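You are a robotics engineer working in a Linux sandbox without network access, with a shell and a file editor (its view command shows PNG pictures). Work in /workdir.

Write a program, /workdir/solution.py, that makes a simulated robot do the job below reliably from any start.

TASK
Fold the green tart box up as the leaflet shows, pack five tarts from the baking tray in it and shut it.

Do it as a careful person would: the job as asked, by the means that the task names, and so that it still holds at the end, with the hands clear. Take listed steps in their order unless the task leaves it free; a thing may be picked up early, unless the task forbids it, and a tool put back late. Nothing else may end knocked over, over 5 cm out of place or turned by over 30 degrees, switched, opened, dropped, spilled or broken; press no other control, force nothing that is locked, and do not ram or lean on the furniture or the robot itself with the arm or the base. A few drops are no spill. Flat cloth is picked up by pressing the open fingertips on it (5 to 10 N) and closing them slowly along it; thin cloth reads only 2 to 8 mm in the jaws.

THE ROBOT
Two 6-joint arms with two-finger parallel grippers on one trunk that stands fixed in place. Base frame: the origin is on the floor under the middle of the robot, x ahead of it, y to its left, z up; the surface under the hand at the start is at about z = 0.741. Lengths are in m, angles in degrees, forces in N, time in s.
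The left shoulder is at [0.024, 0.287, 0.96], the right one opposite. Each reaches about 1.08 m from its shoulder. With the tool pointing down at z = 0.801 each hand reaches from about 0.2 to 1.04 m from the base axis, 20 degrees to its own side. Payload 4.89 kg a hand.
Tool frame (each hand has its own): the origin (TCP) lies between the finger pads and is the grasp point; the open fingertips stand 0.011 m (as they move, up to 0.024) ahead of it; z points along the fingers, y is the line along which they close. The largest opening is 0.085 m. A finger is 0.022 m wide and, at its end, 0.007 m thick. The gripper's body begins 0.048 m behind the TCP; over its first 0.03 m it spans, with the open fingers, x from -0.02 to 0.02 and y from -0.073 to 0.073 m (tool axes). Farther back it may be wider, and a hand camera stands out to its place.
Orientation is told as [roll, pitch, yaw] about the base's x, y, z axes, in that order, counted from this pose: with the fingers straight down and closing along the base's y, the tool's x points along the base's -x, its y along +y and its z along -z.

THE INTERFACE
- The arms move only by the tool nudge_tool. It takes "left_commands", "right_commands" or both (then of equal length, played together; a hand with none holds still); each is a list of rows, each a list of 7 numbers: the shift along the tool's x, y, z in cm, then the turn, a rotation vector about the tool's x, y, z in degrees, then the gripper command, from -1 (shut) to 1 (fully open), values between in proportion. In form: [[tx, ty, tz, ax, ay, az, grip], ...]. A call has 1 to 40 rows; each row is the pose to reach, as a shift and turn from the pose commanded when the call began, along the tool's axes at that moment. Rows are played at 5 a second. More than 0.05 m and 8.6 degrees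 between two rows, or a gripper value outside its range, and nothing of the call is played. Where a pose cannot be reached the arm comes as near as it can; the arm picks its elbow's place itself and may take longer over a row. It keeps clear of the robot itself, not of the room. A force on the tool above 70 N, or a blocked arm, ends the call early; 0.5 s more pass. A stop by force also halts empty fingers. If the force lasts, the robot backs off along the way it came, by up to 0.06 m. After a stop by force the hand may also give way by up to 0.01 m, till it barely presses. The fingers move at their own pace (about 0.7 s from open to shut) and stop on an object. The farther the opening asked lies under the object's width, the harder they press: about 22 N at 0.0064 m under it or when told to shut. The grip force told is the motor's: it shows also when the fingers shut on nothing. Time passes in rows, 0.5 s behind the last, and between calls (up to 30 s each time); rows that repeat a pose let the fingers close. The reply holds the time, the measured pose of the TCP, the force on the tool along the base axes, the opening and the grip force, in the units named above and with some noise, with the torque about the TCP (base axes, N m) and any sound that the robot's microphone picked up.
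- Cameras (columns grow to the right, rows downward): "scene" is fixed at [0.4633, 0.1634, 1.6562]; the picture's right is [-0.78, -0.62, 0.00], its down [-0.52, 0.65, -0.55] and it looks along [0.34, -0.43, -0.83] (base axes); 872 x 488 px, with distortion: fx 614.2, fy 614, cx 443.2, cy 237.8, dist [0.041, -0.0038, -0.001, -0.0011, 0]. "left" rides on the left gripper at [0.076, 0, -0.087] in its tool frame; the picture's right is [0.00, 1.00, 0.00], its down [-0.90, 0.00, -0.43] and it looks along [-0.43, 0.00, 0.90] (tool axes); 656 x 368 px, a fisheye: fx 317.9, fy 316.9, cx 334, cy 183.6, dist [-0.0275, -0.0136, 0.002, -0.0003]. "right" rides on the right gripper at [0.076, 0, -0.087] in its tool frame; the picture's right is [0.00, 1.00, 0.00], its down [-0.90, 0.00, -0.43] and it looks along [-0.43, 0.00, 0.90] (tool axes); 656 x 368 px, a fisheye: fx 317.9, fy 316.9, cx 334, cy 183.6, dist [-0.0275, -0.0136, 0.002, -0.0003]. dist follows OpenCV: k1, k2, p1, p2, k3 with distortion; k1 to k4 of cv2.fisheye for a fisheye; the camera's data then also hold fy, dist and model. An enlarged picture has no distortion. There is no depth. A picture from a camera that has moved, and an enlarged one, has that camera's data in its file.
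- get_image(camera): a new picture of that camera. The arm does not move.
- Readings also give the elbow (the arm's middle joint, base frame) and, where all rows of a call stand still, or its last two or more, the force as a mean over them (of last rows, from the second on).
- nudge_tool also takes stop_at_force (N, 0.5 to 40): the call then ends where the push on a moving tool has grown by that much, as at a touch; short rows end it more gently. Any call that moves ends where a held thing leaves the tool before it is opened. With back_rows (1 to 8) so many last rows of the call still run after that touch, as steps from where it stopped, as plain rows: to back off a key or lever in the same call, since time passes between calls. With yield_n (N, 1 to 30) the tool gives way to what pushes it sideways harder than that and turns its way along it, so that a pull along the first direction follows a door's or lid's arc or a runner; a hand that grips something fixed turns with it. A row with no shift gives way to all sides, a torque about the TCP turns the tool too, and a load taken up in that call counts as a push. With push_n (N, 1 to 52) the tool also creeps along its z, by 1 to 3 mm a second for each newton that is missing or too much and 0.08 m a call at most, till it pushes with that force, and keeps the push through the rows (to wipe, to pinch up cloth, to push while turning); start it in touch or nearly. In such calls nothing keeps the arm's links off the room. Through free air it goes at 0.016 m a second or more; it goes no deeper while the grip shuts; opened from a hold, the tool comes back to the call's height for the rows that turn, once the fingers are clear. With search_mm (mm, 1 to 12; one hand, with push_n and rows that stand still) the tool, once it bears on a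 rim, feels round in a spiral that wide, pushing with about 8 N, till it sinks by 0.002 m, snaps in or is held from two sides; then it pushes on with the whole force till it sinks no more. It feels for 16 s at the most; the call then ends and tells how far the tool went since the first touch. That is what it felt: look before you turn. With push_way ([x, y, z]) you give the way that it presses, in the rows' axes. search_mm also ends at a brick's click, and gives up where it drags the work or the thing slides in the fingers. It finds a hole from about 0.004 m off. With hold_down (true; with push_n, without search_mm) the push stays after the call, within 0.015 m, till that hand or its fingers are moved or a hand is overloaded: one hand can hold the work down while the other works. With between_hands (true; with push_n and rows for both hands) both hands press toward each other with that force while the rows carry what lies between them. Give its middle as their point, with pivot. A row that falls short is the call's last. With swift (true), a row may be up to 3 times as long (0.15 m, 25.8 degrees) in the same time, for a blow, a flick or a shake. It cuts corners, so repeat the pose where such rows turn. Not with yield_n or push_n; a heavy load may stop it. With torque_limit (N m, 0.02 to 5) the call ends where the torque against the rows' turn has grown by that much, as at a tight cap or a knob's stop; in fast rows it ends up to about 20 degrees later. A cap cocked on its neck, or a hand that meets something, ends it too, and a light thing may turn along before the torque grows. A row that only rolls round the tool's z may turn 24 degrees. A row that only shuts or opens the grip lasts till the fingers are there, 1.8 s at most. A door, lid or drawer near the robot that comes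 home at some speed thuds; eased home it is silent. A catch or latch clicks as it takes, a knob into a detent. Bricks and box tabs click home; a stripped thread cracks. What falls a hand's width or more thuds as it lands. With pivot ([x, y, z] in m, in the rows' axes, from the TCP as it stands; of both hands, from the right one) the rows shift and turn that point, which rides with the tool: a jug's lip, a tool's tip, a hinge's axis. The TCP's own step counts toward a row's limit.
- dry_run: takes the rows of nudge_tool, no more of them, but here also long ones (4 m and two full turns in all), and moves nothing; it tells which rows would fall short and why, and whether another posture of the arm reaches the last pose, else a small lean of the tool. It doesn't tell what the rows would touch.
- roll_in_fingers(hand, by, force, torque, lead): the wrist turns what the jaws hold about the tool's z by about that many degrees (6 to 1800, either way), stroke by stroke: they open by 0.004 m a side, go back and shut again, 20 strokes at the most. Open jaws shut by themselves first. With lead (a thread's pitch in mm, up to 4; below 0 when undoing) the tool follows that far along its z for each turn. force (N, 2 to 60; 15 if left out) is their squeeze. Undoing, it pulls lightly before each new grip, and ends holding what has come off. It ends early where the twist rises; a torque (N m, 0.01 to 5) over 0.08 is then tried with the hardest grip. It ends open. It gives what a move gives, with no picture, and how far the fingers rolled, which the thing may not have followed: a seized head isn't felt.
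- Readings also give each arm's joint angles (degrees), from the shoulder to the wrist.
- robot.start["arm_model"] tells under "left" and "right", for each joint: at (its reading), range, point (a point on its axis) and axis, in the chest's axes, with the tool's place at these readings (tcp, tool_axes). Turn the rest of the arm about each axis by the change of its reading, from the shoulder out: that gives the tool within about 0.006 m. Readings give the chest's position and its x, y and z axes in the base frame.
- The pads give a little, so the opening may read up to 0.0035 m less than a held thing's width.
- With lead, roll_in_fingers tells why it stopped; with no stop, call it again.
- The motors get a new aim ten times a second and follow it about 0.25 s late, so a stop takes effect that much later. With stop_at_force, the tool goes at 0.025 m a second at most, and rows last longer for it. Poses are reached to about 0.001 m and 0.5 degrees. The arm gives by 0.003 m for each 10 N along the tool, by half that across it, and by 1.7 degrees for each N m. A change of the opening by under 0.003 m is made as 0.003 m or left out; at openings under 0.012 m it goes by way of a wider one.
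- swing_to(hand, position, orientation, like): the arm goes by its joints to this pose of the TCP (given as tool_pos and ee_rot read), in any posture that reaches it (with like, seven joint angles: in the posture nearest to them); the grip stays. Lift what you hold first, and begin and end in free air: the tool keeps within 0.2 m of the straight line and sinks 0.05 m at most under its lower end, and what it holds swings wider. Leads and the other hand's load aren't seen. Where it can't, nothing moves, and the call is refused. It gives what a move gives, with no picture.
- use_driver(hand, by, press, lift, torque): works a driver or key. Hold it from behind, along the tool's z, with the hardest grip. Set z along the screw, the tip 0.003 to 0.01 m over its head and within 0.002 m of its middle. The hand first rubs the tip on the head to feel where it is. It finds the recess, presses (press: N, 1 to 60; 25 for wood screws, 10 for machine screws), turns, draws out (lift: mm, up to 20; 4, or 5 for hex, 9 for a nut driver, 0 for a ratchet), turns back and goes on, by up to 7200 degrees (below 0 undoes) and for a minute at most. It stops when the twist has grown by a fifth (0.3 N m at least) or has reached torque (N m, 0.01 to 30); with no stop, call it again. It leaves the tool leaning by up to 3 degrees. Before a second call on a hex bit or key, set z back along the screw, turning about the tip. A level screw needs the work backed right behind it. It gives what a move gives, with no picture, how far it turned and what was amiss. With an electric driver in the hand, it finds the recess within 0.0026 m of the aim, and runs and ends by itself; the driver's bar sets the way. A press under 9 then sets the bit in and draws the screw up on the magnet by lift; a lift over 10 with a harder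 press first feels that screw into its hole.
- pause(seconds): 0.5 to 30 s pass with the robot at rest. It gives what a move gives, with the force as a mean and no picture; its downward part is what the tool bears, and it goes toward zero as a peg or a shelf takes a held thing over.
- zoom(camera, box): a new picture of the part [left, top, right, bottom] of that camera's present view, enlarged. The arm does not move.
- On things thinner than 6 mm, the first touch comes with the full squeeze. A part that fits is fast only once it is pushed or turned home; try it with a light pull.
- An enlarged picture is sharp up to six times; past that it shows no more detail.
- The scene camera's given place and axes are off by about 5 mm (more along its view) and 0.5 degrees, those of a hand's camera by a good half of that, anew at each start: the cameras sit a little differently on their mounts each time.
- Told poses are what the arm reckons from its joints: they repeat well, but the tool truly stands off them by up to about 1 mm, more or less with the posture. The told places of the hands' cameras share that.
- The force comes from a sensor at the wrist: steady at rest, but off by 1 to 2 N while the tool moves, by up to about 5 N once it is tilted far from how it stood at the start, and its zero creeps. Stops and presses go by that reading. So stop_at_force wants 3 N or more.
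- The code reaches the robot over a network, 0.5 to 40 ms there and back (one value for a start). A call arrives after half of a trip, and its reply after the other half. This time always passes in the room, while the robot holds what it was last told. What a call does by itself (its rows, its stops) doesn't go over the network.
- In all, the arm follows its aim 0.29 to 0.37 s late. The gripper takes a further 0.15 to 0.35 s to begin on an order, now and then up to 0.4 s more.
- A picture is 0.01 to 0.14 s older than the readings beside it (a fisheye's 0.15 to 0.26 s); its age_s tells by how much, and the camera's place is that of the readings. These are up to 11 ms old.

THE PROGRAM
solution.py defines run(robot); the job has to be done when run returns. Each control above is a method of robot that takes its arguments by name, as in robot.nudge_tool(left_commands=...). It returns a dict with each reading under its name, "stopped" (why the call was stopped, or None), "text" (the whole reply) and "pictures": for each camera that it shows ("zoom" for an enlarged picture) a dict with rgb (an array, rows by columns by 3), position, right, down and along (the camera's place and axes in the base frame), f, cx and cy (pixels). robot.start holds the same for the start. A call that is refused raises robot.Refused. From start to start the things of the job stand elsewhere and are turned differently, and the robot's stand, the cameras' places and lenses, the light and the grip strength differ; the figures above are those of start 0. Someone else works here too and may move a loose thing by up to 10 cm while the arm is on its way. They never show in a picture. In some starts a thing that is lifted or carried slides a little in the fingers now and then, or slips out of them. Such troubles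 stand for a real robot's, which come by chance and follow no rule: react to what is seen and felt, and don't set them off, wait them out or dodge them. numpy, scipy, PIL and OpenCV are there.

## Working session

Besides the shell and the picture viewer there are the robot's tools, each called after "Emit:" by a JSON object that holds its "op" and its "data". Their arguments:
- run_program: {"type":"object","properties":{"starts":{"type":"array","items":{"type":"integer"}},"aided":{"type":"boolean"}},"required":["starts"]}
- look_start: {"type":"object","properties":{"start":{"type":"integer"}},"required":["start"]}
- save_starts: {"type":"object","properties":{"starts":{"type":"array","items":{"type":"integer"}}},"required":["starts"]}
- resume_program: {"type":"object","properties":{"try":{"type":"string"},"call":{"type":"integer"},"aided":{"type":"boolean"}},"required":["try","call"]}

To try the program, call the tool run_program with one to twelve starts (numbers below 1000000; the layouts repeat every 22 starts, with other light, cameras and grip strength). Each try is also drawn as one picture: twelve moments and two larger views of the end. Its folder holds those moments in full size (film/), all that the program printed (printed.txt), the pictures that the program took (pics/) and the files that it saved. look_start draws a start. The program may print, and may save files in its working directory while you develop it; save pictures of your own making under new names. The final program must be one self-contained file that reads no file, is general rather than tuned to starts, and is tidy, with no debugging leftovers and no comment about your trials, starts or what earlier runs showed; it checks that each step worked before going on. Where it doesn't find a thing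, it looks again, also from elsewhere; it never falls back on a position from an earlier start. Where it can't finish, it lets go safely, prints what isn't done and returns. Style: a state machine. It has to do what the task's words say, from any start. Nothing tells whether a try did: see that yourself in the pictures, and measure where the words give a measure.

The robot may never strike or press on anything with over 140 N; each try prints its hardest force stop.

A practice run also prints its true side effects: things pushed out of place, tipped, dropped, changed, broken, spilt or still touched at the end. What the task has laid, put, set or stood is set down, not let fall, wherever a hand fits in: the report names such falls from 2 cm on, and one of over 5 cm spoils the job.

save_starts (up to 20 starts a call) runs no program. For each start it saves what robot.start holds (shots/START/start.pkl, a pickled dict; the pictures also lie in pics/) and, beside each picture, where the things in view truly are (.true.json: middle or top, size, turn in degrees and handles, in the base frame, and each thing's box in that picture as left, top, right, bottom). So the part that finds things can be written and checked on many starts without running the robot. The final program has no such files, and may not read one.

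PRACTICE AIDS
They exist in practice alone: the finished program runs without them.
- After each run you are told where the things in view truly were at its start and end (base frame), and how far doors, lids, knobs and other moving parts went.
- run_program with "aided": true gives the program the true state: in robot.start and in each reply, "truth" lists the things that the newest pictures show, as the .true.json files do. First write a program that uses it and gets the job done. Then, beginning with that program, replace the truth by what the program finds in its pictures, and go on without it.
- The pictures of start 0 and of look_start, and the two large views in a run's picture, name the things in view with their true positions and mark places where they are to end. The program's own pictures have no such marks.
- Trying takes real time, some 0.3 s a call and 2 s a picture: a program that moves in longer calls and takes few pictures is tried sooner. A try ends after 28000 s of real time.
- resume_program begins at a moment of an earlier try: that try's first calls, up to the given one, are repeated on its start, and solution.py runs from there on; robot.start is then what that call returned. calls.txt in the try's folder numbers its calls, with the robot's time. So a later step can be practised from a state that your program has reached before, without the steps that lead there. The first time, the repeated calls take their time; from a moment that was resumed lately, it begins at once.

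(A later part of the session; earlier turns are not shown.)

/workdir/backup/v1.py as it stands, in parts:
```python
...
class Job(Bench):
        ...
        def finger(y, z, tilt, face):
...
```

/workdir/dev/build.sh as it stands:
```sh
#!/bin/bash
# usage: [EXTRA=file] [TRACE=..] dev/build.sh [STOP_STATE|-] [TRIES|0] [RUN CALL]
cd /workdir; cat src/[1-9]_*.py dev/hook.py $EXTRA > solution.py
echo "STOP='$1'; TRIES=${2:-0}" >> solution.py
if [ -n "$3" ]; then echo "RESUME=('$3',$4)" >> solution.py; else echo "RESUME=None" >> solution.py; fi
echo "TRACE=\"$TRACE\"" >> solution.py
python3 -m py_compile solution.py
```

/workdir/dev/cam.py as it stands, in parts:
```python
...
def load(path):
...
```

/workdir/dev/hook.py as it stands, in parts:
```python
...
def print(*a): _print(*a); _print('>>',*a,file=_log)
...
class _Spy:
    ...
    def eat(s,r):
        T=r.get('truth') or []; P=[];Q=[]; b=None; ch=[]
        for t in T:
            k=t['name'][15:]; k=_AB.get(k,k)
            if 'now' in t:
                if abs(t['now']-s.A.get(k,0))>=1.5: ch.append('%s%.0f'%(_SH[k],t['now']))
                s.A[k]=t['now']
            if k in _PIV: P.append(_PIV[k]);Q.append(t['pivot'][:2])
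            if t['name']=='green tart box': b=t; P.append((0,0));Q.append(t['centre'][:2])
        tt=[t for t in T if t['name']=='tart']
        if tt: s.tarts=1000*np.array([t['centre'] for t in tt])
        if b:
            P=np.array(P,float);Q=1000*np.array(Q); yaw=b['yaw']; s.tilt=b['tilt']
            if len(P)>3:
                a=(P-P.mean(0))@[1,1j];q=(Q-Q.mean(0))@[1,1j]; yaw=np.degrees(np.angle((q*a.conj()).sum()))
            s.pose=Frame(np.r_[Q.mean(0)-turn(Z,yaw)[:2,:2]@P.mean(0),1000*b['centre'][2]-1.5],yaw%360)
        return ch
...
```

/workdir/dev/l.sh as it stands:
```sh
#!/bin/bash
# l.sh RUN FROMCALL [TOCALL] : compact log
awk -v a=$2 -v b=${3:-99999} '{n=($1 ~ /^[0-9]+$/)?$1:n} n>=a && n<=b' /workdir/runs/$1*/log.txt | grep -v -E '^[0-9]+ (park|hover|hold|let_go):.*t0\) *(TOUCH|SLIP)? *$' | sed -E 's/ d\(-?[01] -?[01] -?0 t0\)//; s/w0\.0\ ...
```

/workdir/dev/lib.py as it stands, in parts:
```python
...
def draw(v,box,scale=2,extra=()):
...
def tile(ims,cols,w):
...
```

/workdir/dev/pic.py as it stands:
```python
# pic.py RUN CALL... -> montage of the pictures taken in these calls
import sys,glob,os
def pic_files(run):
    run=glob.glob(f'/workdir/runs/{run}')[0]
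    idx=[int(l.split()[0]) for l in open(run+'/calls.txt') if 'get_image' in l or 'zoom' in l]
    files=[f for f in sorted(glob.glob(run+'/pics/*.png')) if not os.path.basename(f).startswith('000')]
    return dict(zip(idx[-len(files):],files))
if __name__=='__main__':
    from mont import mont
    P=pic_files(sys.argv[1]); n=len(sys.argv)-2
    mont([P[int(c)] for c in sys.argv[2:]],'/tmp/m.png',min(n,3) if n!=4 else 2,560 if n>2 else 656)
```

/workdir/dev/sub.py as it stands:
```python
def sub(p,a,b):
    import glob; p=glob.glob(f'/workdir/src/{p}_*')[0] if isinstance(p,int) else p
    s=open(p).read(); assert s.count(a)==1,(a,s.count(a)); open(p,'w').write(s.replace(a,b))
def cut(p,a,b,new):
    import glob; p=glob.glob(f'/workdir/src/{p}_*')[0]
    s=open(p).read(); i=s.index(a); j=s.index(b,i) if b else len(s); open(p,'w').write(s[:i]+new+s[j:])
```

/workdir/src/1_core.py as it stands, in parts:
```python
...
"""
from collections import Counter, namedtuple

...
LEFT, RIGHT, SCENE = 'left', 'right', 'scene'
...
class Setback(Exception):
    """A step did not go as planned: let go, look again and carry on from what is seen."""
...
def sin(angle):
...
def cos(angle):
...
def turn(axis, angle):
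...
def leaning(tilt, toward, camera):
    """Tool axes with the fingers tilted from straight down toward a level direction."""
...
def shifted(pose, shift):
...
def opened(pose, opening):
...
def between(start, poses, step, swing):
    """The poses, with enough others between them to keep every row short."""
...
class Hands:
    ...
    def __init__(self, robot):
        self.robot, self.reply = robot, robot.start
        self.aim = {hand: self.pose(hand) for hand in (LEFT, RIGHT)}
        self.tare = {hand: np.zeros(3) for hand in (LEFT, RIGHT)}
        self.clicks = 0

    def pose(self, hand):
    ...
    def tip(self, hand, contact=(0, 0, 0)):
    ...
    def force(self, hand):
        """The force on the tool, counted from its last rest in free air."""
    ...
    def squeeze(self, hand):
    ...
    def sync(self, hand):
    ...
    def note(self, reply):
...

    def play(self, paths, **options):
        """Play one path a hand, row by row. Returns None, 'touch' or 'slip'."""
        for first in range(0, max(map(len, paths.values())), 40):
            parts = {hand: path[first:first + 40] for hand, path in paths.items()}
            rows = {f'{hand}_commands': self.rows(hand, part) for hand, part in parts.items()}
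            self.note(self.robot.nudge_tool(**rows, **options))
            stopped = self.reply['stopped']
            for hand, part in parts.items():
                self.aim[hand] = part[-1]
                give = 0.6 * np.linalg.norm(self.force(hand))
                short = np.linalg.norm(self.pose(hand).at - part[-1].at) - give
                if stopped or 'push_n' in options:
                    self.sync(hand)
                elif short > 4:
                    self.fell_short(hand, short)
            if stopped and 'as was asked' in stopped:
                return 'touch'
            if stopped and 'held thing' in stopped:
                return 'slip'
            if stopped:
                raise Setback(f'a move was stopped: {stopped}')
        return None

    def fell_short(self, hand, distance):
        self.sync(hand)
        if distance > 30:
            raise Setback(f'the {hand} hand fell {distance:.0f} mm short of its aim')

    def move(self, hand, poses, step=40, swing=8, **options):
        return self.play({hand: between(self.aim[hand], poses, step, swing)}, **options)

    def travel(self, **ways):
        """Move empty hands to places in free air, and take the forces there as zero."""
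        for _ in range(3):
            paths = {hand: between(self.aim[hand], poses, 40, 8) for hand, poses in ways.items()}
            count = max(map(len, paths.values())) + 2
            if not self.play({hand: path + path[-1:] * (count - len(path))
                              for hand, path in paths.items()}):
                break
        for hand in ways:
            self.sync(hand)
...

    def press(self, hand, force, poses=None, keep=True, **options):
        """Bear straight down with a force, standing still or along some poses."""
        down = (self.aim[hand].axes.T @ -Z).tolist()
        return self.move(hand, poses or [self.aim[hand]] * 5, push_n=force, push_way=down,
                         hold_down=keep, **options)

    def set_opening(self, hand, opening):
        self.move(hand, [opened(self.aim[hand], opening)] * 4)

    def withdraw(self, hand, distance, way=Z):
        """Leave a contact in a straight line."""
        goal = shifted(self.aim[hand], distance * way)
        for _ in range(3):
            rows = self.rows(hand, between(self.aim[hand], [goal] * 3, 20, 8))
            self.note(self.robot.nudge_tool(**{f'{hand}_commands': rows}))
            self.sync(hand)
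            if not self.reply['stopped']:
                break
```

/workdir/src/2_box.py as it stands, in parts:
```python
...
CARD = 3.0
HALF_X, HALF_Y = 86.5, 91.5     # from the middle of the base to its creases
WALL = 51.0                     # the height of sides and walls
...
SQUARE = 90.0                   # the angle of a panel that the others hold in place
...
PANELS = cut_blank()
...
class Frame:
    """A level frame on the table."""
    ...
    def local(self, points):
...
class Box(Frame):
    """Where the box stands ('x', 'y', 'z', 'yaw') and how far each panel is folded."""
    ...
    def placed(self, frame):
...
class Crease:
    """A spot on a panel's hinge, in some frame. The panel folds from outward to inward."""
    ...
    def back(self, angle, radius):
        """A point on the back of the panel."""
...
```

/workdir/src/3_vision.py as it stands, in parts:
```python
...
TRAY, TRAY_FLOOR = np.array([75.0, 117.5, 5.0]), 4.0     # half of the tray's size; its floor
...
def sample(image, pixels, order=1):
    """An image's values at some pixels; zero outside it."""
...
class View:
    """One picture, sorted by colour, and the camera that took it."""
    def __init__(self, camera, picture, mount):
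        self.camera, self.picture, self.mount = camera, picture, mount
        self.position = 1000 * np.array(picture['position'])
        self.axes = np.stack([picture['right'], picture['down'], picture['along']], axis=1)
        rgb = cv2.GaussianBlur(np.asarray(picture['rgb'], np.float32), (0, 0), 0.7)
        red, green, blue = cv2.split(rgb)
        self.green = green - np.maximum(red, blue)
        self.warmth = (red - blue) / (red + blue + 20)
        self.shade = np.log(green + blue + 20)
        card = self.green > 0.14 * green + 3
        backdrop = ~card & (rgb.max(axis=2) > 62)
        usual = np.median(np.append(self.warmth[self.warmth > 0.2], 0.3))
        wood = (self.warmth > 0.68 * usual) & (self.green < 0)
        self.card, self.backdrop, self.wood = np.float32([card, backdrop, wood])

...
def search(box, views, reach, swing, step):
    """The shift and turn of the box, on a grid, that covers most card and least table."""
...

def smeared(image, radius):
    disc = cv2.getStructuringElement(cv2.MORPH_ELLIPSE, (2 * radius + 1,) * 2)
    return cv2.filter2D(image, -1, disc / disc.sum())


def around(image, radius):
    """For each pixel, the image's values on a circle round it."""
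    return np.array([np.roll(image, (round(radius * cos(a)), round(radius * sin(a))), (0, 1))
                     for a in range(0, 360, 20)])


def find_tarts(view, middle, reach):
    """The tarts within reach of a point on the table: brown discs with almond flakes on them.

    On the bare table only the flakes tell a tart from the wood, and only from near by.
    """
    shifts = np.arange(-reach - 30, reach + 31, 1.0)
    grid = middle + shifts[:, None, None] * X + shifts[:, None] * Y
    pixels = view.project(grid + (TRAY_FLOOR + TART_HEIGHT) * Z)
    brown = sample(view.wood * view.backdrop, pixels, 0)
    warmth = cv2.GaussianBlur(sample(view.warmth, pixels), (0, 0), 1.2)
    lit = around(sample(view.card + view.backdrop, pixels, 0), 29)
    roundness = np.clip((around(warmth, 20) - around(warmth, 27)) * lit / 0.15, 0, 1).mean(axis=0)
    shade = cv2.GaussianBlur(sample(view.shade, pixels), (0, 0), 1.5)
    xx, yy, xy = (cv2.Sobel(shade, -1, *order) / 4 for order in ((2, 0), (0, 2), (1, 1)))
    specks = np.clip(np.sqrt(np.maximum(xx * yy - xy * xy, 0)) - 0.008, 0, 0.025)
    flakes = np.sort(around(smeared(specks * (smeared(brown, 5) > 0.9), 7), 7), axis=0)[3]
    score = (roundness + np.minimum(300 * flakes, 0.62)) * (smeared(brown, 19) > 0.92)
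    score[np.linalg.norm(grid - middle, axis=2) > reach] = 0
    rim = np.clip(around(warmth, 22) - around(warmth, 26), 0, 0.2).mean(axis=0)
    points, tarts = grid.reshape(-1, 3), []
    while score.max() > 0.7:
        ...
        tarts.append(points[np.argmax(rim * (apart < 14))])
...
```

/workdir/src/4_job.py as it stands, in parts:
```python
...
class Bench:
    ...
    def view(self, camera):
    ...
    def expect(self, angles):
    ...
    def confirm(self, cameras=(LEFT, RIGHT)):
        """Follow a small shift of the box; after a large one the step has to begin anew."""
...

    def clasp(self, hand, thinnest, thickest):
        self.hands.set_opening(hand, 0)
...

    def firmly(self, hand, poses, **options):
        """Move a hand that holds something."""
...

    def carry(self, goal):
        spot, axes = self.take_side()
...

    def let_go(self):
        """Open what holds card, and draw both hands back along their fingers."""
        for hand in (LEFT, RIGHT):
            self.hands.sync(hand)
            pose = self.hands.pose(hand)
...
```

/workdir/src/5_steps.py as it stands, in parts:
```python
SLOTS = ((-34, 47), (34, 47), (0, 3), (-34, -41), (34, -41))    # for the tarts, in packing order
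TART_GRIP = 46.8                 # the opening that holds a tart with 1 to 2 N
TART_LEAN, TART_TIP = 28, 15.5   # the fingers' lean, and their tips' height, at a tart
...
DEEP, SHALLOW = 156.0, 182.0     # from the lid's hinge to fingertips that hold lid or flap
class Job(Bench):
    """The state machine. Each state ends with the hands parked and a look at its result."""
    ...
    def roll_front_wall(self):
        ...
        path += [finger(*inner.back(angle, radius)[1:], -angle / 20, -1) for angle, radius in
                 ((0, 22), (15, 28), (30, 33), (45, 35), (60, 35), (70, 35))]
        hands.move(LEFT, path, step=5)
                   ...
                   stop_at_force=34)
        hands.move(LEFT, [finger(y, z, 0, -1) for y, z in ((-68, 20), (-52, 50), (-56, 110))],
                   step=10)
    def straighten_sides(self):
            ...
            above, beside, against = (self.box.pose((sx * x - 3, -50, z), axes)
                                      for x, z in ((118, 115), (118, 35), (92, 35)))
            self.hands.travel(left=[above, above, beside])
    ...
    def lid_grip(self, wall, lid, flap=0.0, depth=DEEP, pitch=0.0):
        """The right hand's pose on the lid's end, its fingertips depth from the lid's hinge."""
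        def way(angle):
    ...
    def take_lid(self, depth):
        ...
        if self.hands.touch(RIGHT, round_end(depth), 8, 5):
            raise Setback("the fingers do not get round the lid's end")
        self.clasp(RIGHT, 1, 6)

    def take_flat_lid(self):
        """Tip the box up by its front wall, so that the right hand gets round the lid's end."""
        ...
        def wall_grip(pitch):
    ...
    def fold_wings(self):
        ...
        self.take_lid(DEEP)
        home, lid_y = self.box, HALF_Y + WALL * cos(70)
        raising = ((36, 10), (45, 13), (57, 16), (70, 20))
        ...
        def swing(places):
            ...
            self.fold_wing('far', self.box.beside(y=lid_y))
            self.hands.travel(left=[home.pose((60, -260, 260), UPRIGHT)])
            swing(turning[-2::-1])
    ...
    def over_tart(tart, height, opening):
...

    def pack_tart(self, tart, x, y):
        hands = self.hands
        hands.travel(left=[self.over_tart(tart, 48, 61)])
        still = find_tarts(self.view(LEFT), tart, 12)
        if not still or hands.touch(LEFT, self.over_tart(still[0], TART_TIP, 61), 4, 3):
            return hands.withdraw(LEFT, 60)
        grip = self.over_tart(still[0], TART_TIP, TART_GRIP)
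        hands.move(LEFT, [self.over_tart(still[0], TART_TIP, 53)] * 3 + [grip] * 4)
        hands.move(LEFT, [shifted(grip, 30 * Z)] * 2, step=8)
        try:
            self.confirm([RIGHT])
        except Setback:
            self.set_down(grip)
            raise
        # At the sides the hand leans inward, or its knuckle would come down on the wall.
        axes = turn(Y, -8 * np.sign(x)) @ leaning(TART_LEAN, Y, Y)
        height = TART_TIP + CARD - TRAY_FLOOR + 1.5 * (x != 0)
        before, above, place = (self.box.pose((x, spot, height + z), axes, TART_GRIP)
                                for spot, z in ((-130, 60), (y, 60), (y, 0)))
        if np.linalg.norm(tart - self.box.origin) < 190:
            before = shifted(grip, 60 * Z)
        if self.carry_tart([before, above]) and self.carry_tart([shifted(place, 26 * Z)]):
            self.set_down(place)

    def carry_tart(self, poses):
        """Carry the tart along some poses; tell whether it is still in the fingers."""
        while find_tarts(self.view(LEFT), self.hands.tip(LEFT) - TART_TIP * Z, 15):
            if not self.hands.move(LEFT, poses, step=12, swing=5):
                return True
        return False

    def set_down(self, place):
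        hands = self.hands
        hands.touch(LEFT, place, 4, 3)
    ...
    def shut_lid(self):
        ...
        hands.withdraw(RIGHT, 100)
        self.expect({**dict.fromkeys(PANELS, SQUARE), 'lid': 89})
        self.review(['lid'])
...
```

```bash
cd /workdir && cat > /tmp/e.py <<'E'
exec(open('/workdir/dev/sub.py').read())
sub(5,"self.expect({**dict.fromkeys(PANELS, SQUARE), 'lid': 89})","self.expect({**dict.fromkeys(PANELS, SQUARE), 'base': 0, 'lid': 89})")
h='/workdir/dev/hook.py'
sub(h,"        if tt: s.tarts=1000*np.array([t['centre'] for t in tt])\n","""        for t in tt:
            c=1000*np.array(t['centre'])
            if not any(np.linalg.norm(c-o)<2.5 for o in s.tarts):
                s.tarts.append(c)
                if s.n>18 and s.pose: ch.append('T(%.0f %.0f %.0f%s)'%(*s.pose.local(c),' t%d'%t['tilt'] if t['tilt']>2 else ''))
""")
E
python3 /tmp/e.py; cat > dev/x1.py <<'E'
def start_at(robot,run,state,look,n):
    spy=_Spy(robot,n); job=Job(spy); spy.job=job
    d,box,edge,pics,aim,tare,reply,clicks=pickle.load(open('/workdir/runs/%s/state_%03d.pkl'%(run,state),'rb'))
    job.__dict__.update(d); job.edge=Frame(*edge); job.tray=Frame(*d['_tray']); job.hands.tare=tare
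    job.box=Box(box).placed(Box(pickle.load(open('/workdir/runs/%s/look_%03d.pkl'%(run,look),'rb'))[1]))
    return job
def steps(hands,hand,poses,step,n=3,**k):
    path=between(hands.aim[hand],poses,step,8)
    for i in range(0,len(path),n):
        if hands.play({hand:path[i:i+n]},**k): break
E
cat dev/x1.py > /tmp/x.py; cat >> /tmp/x.py <<'E'
def run(robot):
    self=start_at(robot,'066_start2',140,160,166); hands,finger=self.hands,self.finger_at_front
    hands.aim[LEFT]=opened(hands.aim[LEFT],0)
    inner = Crease(self.box, (0, -HALF_Y+6.8, WALL + CARD / 2), Y, -Z, WALL, 70)
    path=[finger(-55,68,5,1),finger(-48,56,0,1)]+[finger(*inner.back(angle, radius)[1:], -angle / 20, -1) for angle, radius in ((0, 22), (15, 28), (30, 35), (45, 42), (56, 48))]
    hands.move(LEFT,path,step=5)
    hands.move(LEFT,[finger(-59,5,-3,-1),finger(-64,4,-3,-1)],step=3)
    steps(hands,LEFT,[finger(-72,5,-3,-1),finger(-112,12,-3,-1)],1.5)
E
EXTRA=/tmp/x.py dev/build.sh - 1
```

```text
(no output)
```

Emit:
{"op": "resume_program", "data": {"try": "066_start2", "call": 166, "aided": true}}

```text
start 2: the program ran to its end; ended at 375 s after 12 calls; force stops 0; side effects: tart box is still touched; tart box inner is still touched; picture: runs/067_start2/film.png
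truly, at the start (base frame, m): green tart box middle [0.695, -0.361, 0.733], turned 176.0 degrees; tart middle [0.752, 0.046, 0.747], turned -95.0 degrees; green tart box inside top [0.694, -0.363, 0.735], turned 176.0 degrees; tart middle [0.715, -0.051, 0.747], turned -45.0 degrees; tart middle [0.82, 0.078, 0.747], turned 165.0 degrees; tart middle [0.85, 0.013, 0.747], turned 115.0 degrees; tart middle [0.782, -0.019, 0.747], turned -145.0 degrees; green tart box right side middle [0.583, -0.353, 0.733], turned to 0.0 degrees (shut 90.0, open 0.0); green tart box right front ear middle [0.591, -0.236, 0.733], turned to -0.0 degrees (shut 90.0, open 0.0); green tart box front wall middle [0.703, -0.244, 0.733], turned to -0.0 degrees (shut 90.0, open 0.0); green tart box wall top middle [0.705, -0.215, 0.733], turned to -0.0 degrees (shut 90.0, open 0.0); green tart box right back ear middle [0.574, -0.47, 0.733], turned to 0.0 degrees (shut 90.0, open 0.0); green tart box inner wall middle [0.707, -0.187, 0.733], turned to 0.0 degrees (shut 90.0, open 0.0); green tart box back wall middle [0.686, -0.478, 0.733], turned to -0.0 degrees (shut 90.0, open 0.0); green tart box left side middle [0.806, -0.369, 0.733], turned to 0.0 degrees (shut 90.0, open 0.0); green tart box left front ear middle [0.815, -0.252, 0.733], turned to -0.0 degrees (shut 90.0, open 0.0)
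truly, at the end (base frame, m): green tart box middle [0.658, -0.223, 0.733], turned 174.0 degrees; tart middle [0.752, 0.046, 0.747], turned -95.0 degrees; green tart box inside top [0.658, -0.225, 0.735], turned 174.0 degrees; tart middle [0.725, -0.022, 0.747], turned -43.0 degrees; tart middle [0.82, 0.078, 0.747], turned 165.0 degrees; tart middle [0.85, 0.013, 0.747], turned 115.0 degrees; tart middle [0.782, -0.019, 0.747], turned -145.0 degrees; green tart box inner wall middle [0.667, -0.138, 0.761], turned to 106.8 degrees (shut 90.0, open 0.0); green tart box front wall middle [0.668, -0.132, 0.759], turned to 89.8 degrees (shut 90.0, open 0.0); green tart box wall top middle [0.667, -0.135, 0.786], turned to 72.9 degrees (shut 90.0, open 0.0); green tart box right front ear middle [0.611, -0.129, 0.759], turned to 89.6 degrees (shut 90.0, open 0.0); green tart box left front ear middle [0.724, -0.141, 0.759], turned to 89.6 degrees (shut 90.0, open 0.0); green tart box right back ear middle [0.59, -0.309, 0.759], turned to 80.6 degrees (shut 90.0, open 0.0); green tart box back wall middle [0.645, -0.339, 0.734], turned to 0.1 degrees (shut 90.0, open 0.0); green tart box left back ear middle [0.706, -0.322, 0.759], turned to 79.7 degrees (shut 90.0, open 0.0); green tart box right side middle [0.572, -0.214, 0.759], turned to 90.0 degrees (shut 90.0, open 0.0)
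truly, parts that move: green tart box right side turns from 90 (shut) to 0 (open) degrees: 0 at the start, 0 to 154.9 on the way, 90 at the end; green tart box right front ear turns from 90 (shut) to 0 (open) degrees: -0 at the start, -59.1 to 149.3 on the way, 89.6 at the end; green tart box front wall turns from 90 (shut) to 0 (open) degrees: -0 at the start, -0 to 90.5 on the way, 89.8 at the end; green tart box wall top turns from 90 (shut) to 0 (open) degrees: -0 at the start, -0.3 to 97.9 on the way, 72.9 at the end; green tart box right back ear turns from 90 (shut) to 0 (open) degrees: 0 at the start, -59.1 to 151.2 on the way, 80.6 at the end; green tart box inner wall turns from 90 (shut) to 0 (open) degrees: 0 at the start, 0 to 109.7 on the way, 106.8 at the end; green tart box back wall turns from 90 (shut) to 0 (open) degrees: -0 at the start, -0.2 to 1.7 on the way, 0.1 at the end; green tart box left side turns from 90 (shut) to 0 (open) degrees: 0 at the start, 0 to 151.7 on the way, 86.5 at the end
```

```bash
cd /workdir && dev/l.sh 067 0 | cut -c1-150
```

```text
167 L(-3.2 -45.7 16.0) F(0 1 3) r[1 1 36] d(-3 2 -1 t0) IW47 WT98 FF92
168 L(-2.5 -51.0 5.3) F(-2 6 2) r[2 1 36] d(-3 2 -1 t0) IW56 FF90
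169 L(-2.6 -55.4 5.7) F(0 7 1) r[1 1 36] d(-3 2 -1 t0) IW63
170 L(-2.3 -55.8 5.9) F(-3 15 -1) r[1 1 36] d(-3 2 -1 t0)
171 L(-3.0 -60.3 6.6) F(-1 13 -0) r[1 -1 37] d(-2 1 0 t0) IW82 WT84
172 L(-2.9 -64.4 6.6) F(-2 14 -1) r[1 -2 37] d(-2 1 0 t0) IW94 WT76
173 L(-2.8 -69.9 6.8) F(0 10 -3) r[1 -1 37] d(-2 1 0 t0) IW106 WT70
174 L(-3.0 -72.6 6.6) F(-3 16 -4) r[1 -2 37] d(-2 1 0 t0) IW110
175 L(-2.2 -72.8 7.2) F(-3 22 -6) r[2 -7 38] d(-2 -1 0 t0)
176 L(-2.3 -72.4 7.4) F(-3 28 -7) r[2 -13 38] d(-2 -4 0 t0)
177 L(-2.4 -72.9 7.7) F(-2 32 -8) r[1 -19 36] d(-1 -6 0 t0)
178 L(-2.1 -72.7 8.3) F(-3 3 -1) r[1 -16 36] d(-1 -10 0 t0) IW107 WT73 SLIP
```

```bash
cd /workdir && grep -rh -o "stopped[^']*held thing[^']*" runs/0[1-5]*/printed.txt | sort | uniq -c | sort -rn | head -5; python3 - <<'E'
import pickle,glob
for f in glob.glob('/workdir/runs/06*/state_*.pkl'):
    try: r=pickle.load(open(f,'rb'))[6]
    except Exception as e: continue
    if r.get('stopped'): print(r['stopped'])
E
grep -rh "held thing" runs/*/printed.txt runs/*/log.txt | cut -c1-250 | head -5; grep -n "firmly\|'slip'\|'touch'\|hands.play" src/*.py
```

```text
      2 stopped in row 3 (left hand): the held thing left the tool; the commanded pose is now the measured one
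STOP left stopped in row 3 (left hand): the held thing left the tool; the commanded pose is now the measured one
STOP left stopped in row 3 (left hand): the held thing left the tool; the commanded pose is now the measured one
    if 'as was asked' not in s.last['stopped'] and 'held thing' not in s.last['stopped']: print('STOP', h, s.last['stopped']); raise RuntimeError('stop')
26 drag:679 R(22.3 111.4 25.3)w85.3/0.0 F(1 -1 0) d(25 -12 -20 t0) stopped in row 3 (right hand): the held thing left the tool; 
38 drag:679 R(7.9 116.5 24.8)w85.3/0.0 F(1 -0 -0) d(6 -3 -4 t0) stopped in row 3 (right hand): the held thing left the tool; 
src/1_core.py:152:        """Play one path a hand, row by row. Returns None, 'touch' or 'slip'."""
src/1_core.py:167:                return 'touch'
src/1_core.py:169:                return 'slip'
src/1_core.py:196:        return self.move(hand, [pose] * 2, step, stop_at_force=force) == 'touch'
src/4_job.py:137:    def firmly(self, hand, poses, **options):
src/4_job.py:139:        if self.hands.move(hand, poses, **options) == 'slip':
src/4_job.py:144:        self.firmly(RIGHT, [goal.pose(spot, axes)] * 2, step=10, swing=3)
src/5_steps.py:206:        self.firmly(RIGHT, [self.box.pose(spot + (-4, 0, 40), grip)], step=10)
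src/5_steps.py:208:        self.firmly(RIGHT, [self.box.pose(spot + (0, 0, 8), grip)], step=10)
src/5_steps.py:327:        self.firmly(LEFT, [wall_grip(pitch) for pitch in range(0, 31, 3)])
src/5_steps.py:332:        if hands.play({LEFT: [wall_grip(30 - angle) for angle in lowered],
src/5_steps.py:357:            self.firmly(RIGHT, swing + swing[-1:] * rest,
src/5_steps.py:359:        self.firmly(RIGHT, [self.lid_grip(80, 18), self.lid_grip(68, 14)])
src/5_steps.py:361:        self.firmly(RIGHT, [self.lid_grip(wall, 10) for wall in (60, 50, 40, 36)])
src/5_steps.py:378:                self.firmly(RIGHT, [self.lid_grip(70, 20)], step=20, swing=5)
src/5_steps.py:380:        self.firmly(RIGHT, [self.lid_grip(*stage) for stage in raising[1:]], step=20)
src/5_steps.py:388:        self.firmly(RIGHT, [self.lid_grip(*stage) for stage in raising[::-1]], step=20)
src/5_steps.py:431:            self.firmly(RIGHT, [self.lid_grip(*stage, SHALLOW) for stage in stages], step=20)
src/5_steps.py:548:        hands.play({LEFT: [front(-74 - 7 * share, 92 - 30 * share) for share in shares],
```

```bash
cd /workdir && cat > /tmp/e.py <<'E'
exec(open('/workdir/dev/sub.py').read())
sub(1,"from collections import Counter","import re\nfrom collections import Counter")
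sub(1,"        self.clicks = 0\n","        self.gripping = set()\n        self.clicks = 0\n")
cut(1,"    def play(self","    def press(",'''    def play(self, paths, **options):
        """Play one path a hand, row by row. Tells whether a touch ended it."""
        while paths:
            paths = {hand: between(self.aim[hand], path, 42, 8.2) for hand, path in paths.items()}
            count = min(max(map(len, paths.values())), 40)
            parts = {hand: (path + path[-1:] * count)[:count] for hand, path in paths.items()}
            rows = {f'{hand}_commands': self.rows(hand, part) for hand, part in parts.items()}
            self.note(self.robot.nudge_tool(**rows, **options))
            stopped = self.reply['stopped'] or ''
            for hand, part in parts.items():
                self.aim[hand] = part[-1]
                give = 0.6 * np.linalg.norm(self.force(hand))
                short = np.linalg.norm(self.pose(hand).at - part[-1].at) - give
                if stopped or 'push_n' in options:
                    self.sync(hand)
                elif short > 4:
                    self.fell_short(hand, short)
            if any(self.pose(hand).opening < 1 for hand in self.gripping):
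                raise Setback('the card slipped out of the fingers')
            if 'as was asked' in stopped:
                return True
            # Fingers that only rested on something also report that it left them.
            if stopped and 'held thing' not in stopped:
                raise Setback(stopped)
            row = re.search(r'row ([1-9]\\d*)', stopped)
            done = int(row[1]) if row else count
            paths = {hand: path[done:] for hand, path in paths.items() if path[done:]}
        return False

    def fell_short(self, hand, distance):
        self.sync(hand)
        if distance > 30:
            raise Setback(f'the {hand} hand fell {distance:.0f} mm short of its aim')

    def move(self, hand, poses, step=40, swing=8, **options):
        return self.play({hand: between(self.aim[hand], poses, step, swing)}, **options)

    def travel(self, **ways):
        """Move empty hands to places in free air, and take the forces there as zero."""
        self.play({hand: poses + poses[-1:] * 2 for hand, poses in ways.items()})
        for hand in ways:
            self.sync(hand)
            self.tare[hand] = self.tare[hand] + self.force(hand)

    def touch(self, hand, pose, force=4, step=2):
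        """Creep toward a pose; tell whether something was met on the way."""
        return self.move(hand, [pose] * 2, step, stop_at_force=force)

''')
cut(1,"    def set_opening(","    def withdraw(",'''    def set_opening(self, hand, opening):
        self.gripping.discard(hand)
        self.move(hand, [opened(self.aim[hand], opening)] * 4)

    def clasp(self, hand, thinnest=1, thickest=7):
        self.set_opening(hand, 0)
        if not thinnest < self.pose(hand).opening < thickest:
            raise Setback(f'the {hand} hand has not got the card')
        self.gripping.add(hand)

''')
cut(4,"    def clasp(","    def carry(","")
import re,glob
for f in glob.glob('/workdir/src/[45]_*'):
    s=open(f).read()
    if '4_' in f: s=s.replace('self.firmly(','self.hands.move(').replace('self.clasp(RIGHT, 1, 6)','self.hands.clasp(RIGHT)')
    else: s=s.replace('self.firmly(','hands.move(').replace('self.clasp(RIGHT, 1, 6)','hands.clasp(RIGHT)').replace('self.clasp(','hands.clasp(')
    open(f,'w').write(s)
sub(4,'''        for hand in (LEFT, RIGHT):
            self.hands.sync(hand)''','''        self.hands.gripping.clear()
        for hand in (LEFT, RIGHT):
            self.hands.sync(hand)''')
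sub(5,'''        if hands.play({LEFT: [wall_grip(30 - angle) for angle in lowered],
                       RIGHT: [self.lid_grip(0.3 * angle, 0.8 * angle, pitch=30 - angle)
                               for angle in lowered]}):
            raise Setback('the box slipped out of the fingers')
''','''        hands.play({LEFT: [wall_grip(30 - angle) for angle in lowered],
                    RIGHT: [self.lid_grip(0.3 * angle, 0.8 * angle, pitch=30 - angle)
                            for angle in lowered]})
''')
sub(5,'''            raise Setback("the fingers do not get round the lid's end")
        hands.clasp(RIGHT)

    def take_flat''','''            raise Setback("the fingers do not get round the lid's end")
        self.hands.clasp(RIGHT)

    def take_flat''')
sub(5,'''            hands.move(RIGHT, swing + swing[-1:] * rest,
                        push_n''','''            hands.move(RIGHT, swing + swing[-1:] * rest,
                       push_n''')
sub(5,"        home, lid_y = self.box, HALF_Y","        hands, home, lid_y = self.hands, self.box, HALF_Y")
sub(5,"self.hands.travel(left=[home.pose","hands.travel(left=[home.pose")
sub(5,"            hands.move(RIGHT, [self.lid_grip(*stage, SHALLOW)","            self.hands.move(RIGHT, [self.lid_grip(*stage, SHALLOW)")
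cut(5,"                 ((0, 22), (15, 28), (30, 33)","        hands.move(LEFT, [finger(y, z, 0, -1) for",'''                 ((0, 22), (15, 28), (30, 35), (45, 42), (56, 48))]
        hands.move(LEFT, path, step=5)
        # The tabs scrape over the base, and would jam unless the wall is pushed at its very edge.
        hands.move(LEFT, [finger(y, z, -3, -1) for y, z in ((-59, 5), (-64, 4), *[(-97, 9)] * 4)],
                   step=1.5)
''')
sub(5,"(118, 35), (92, 35))","(118, 35), (95, 35))")
cut(5,"    def pack_tart(self","    def set_down(",'''    def pack_tart(self, tart, x, y):
        hands = self.hands
        hands.travel(left=[self.over_tart(tart, 48, 61)])
        still = find_tarts(self.view(LEFT), tart, 12)
        if not still or hands.touch(LEFT, self.over_tart(still[0], TART_TIP, 61), 4, 3):
            hands.withdraw(LEFT, 60)
            return
        # The fingers overshoot a long stroke, so they close in two.
        for opening in (TART_GRIP + 5, TART_GRIP):
            grip = self.over_tart(still[0], TART_TIP, opening)
            hands.move(LEFT, [grip] * 5)
        # At the sides the hand leans inward, or its knuckle would come down on the wall.
        axes = turn(Y, -8 * np.sign(x)) @ leaning(TART_LEAN, Y, Y)
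        height = TART_TIP + CARD - TRAY_FLOOR + 1.5 * (x != 0)
        try:
            hands.move(LEFT, [shifted(grip, 58 * Z)] * 2, step=8)
            self.confirm([RIGHT])
            place = self.box.pose((x, y, height), axes, TART_GRIP)
            for lift in (58, 26):
                if not self.has_tart():
                    return
                hands.move(LEFT, [shifted(place, lift * Z)], step=12, swing=5)
        except Setback:
            hands.move(LEFT, [shifted(grip, lift * Z) for lift in (58, 26)], step=12, swing=5)
            self.set_down(grip)
            raise
        self.set_down(place)

    def has_tart(self):
        return (self.hands.squeeze(LEFT) > 0.4
                or find_tarts(self.view(LEFT), self.hands.tip(LEFT) - TART_TIP * Z, 15))

''')
sub(5,"TART_GRIP = 46.8 ","TART_GRIP = 46.3 ")
sub(3,"wood = (self.warmth > 0.68 * usual) & (self.green < 0)","wood = (self.warmth > 0.68 * usual) & (self.green < 0.04 * green)")
sub(3,'''    brown = sample(view.wood * view.backdrop, pixels, 0)
    warmth = cv2.GaussianBlur(sample(view.warmth, pixels), (0, 0), 1.2)
''','''    warmth = cv2.GaussianBlur(sample(view.warmth, pixels), (0, 0), 1.2)
    brown = np.float32(cv2.morphologyEx(warmth, cv2.MORPH_CLOSE, disc(5)) > 0.19)
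    brown *= sample(view.backdrop, pixels, 0)
''')
cut(3,"def smeared(","def around(",'''def disc(radius):
    return cv2.getStructuringElement(cv2.MORPH_ELLIPSE, (2 * radius + 1,) * 2)


def smeared(image, radius):
    return cv2.filter2D(image, -1, disc(radius) / disc(radius).sum())


''')
E
python3 /tmp/e.py; cat dev/t_tarts.py; cat > /tmp/t.py <<'E'
exec(open('/workdir/dev/lib.py').read())
from pic import pic_files
ims=[]
for run,calls in (('066_start16',(252,257,259,271,273,287)),('066_start7',(348,349)),('066_start16',(247,))):
    P=pic_files(run); d=pickle.load(open(f'/workdir/runs/{run}/state_018.pkl','rb'))
    for c in calls:
        cam=P[c].split('_')[-1][:-4]; v=View(cam,load(P[c]),d[0]['mounts'][cam])
        if c in (257,259,271,273,287):
            a=v.axes; z=0.9*a[:,2]-0.43*a[:,1]; x=-0.9*a[:,1]-0.43*a[:,2]; mid=v.position-76*x+(87+21)*z-15.5*Z; reach=15
        else: mid=v.position+v.axes[:,2]*(d[1]['z']-v.position[2])/v.axes[2,2]; reach=280
        T=find_tarts(v,mid,reach); print(c,len(T),end='; ')
        ims.append(draw(v,None,1,[[t+22*Z+25*(cos(a)*X+sin(a)*Y) for a in range(0,361,20)] for t in T]))
tile(ims,3,440)
E
python3 /tmp/t.py
```

```text
exec(open('/workdir/dev/lib.py').read())
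def test(f,P,z,cam=LEFT,mount=np.zeros(6),m=(830,50)):
    v=View(cam,load(f),mount); m=np.r_[m,z]
    F=find_tarts(v,m,350)
    d=[np.linalg.norm(t[:2]-P[:,:2],axis=1).min() for t in F]
    print(f.split('/')[1],' '.join('%.0f'%e if e<12 else str(t[:2]) for e,t in zip(d,F)),end=' | ')
for s in range(20):
    T=things(f'shots/{s}/pics/000_scene.png')+things(f'shots/{s}/pics/000_left.png')
    P=np.unique(1000*np.array([t['centre'] for t in T if t['name']=='tart']),axis=0)
    test(f'shots/{s}/pics/000_left.png',P,P[0,2]-15); test(f'shots/{s}/pics/000_scene.png',P,P[0,2]-15); print()
    if s==17:
        M=pickle.load(open('runs/059_start17/state_250.pkl','rb'))[0]['mounts']
        for n in (294,297): test(f'runs/059_start17/pics/{n}_left.png',P,733,LEFT,M[LEFT])
        P[0,:2]=(641,-329);P[2,:2]=(708,-325)
        test('runs/059_start17/pics/319_left.png',P,733,LEFT,M[LEFT],(780,-100));test('runs/059_start17/pics/320_right.png',P,733,RIGHT,M[RIGHT],(780,-100)); print()
252 5; 257 1; 259 0; 271 1; 273 1; 287 1; 348 4; 349 5; 247 5; 
```

```bash
cd /workdir && sed -i "s/; test(f'shots\/{s}\/pics\/000_scene.png',P,P\[0,2\]-15); print()//" dev/t_tarts.py && python3 dev/t_tarts.py; dev/build.sh - 2; python3 -m pyflakes solution.py 2>&1 | head
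```

```text
0 10 9 10 | 1 6 7 7 7 6 | 2 6 6 5 5 6 | 3 11 [946. 219.] [957. 150.] | 4 4 4 4 4 5 | 5 4 4 4 4 | 6 0 3 4 2 2 | 7 5 6 5 | 8 1 | 9 9 9 11 9 10 | 10 3 4 4 2 | 11 3 4 4 4 | 12 7 7 6 | 13 3 5 | 14 4 4 4 4 5 | 15 3 3 2 3 4 | 16 2 4 3 | 17 4 4 4 4 | 059_start17 1 1 1 1 0 | 059_start17 1 2 | 059_start17 1 0 1 1 0 | 059_start17 1 1 0 0 2 | 
18 2 4 2 2 1 | 19 5 4 4 | 
python3.13: No module named pyflakes
```

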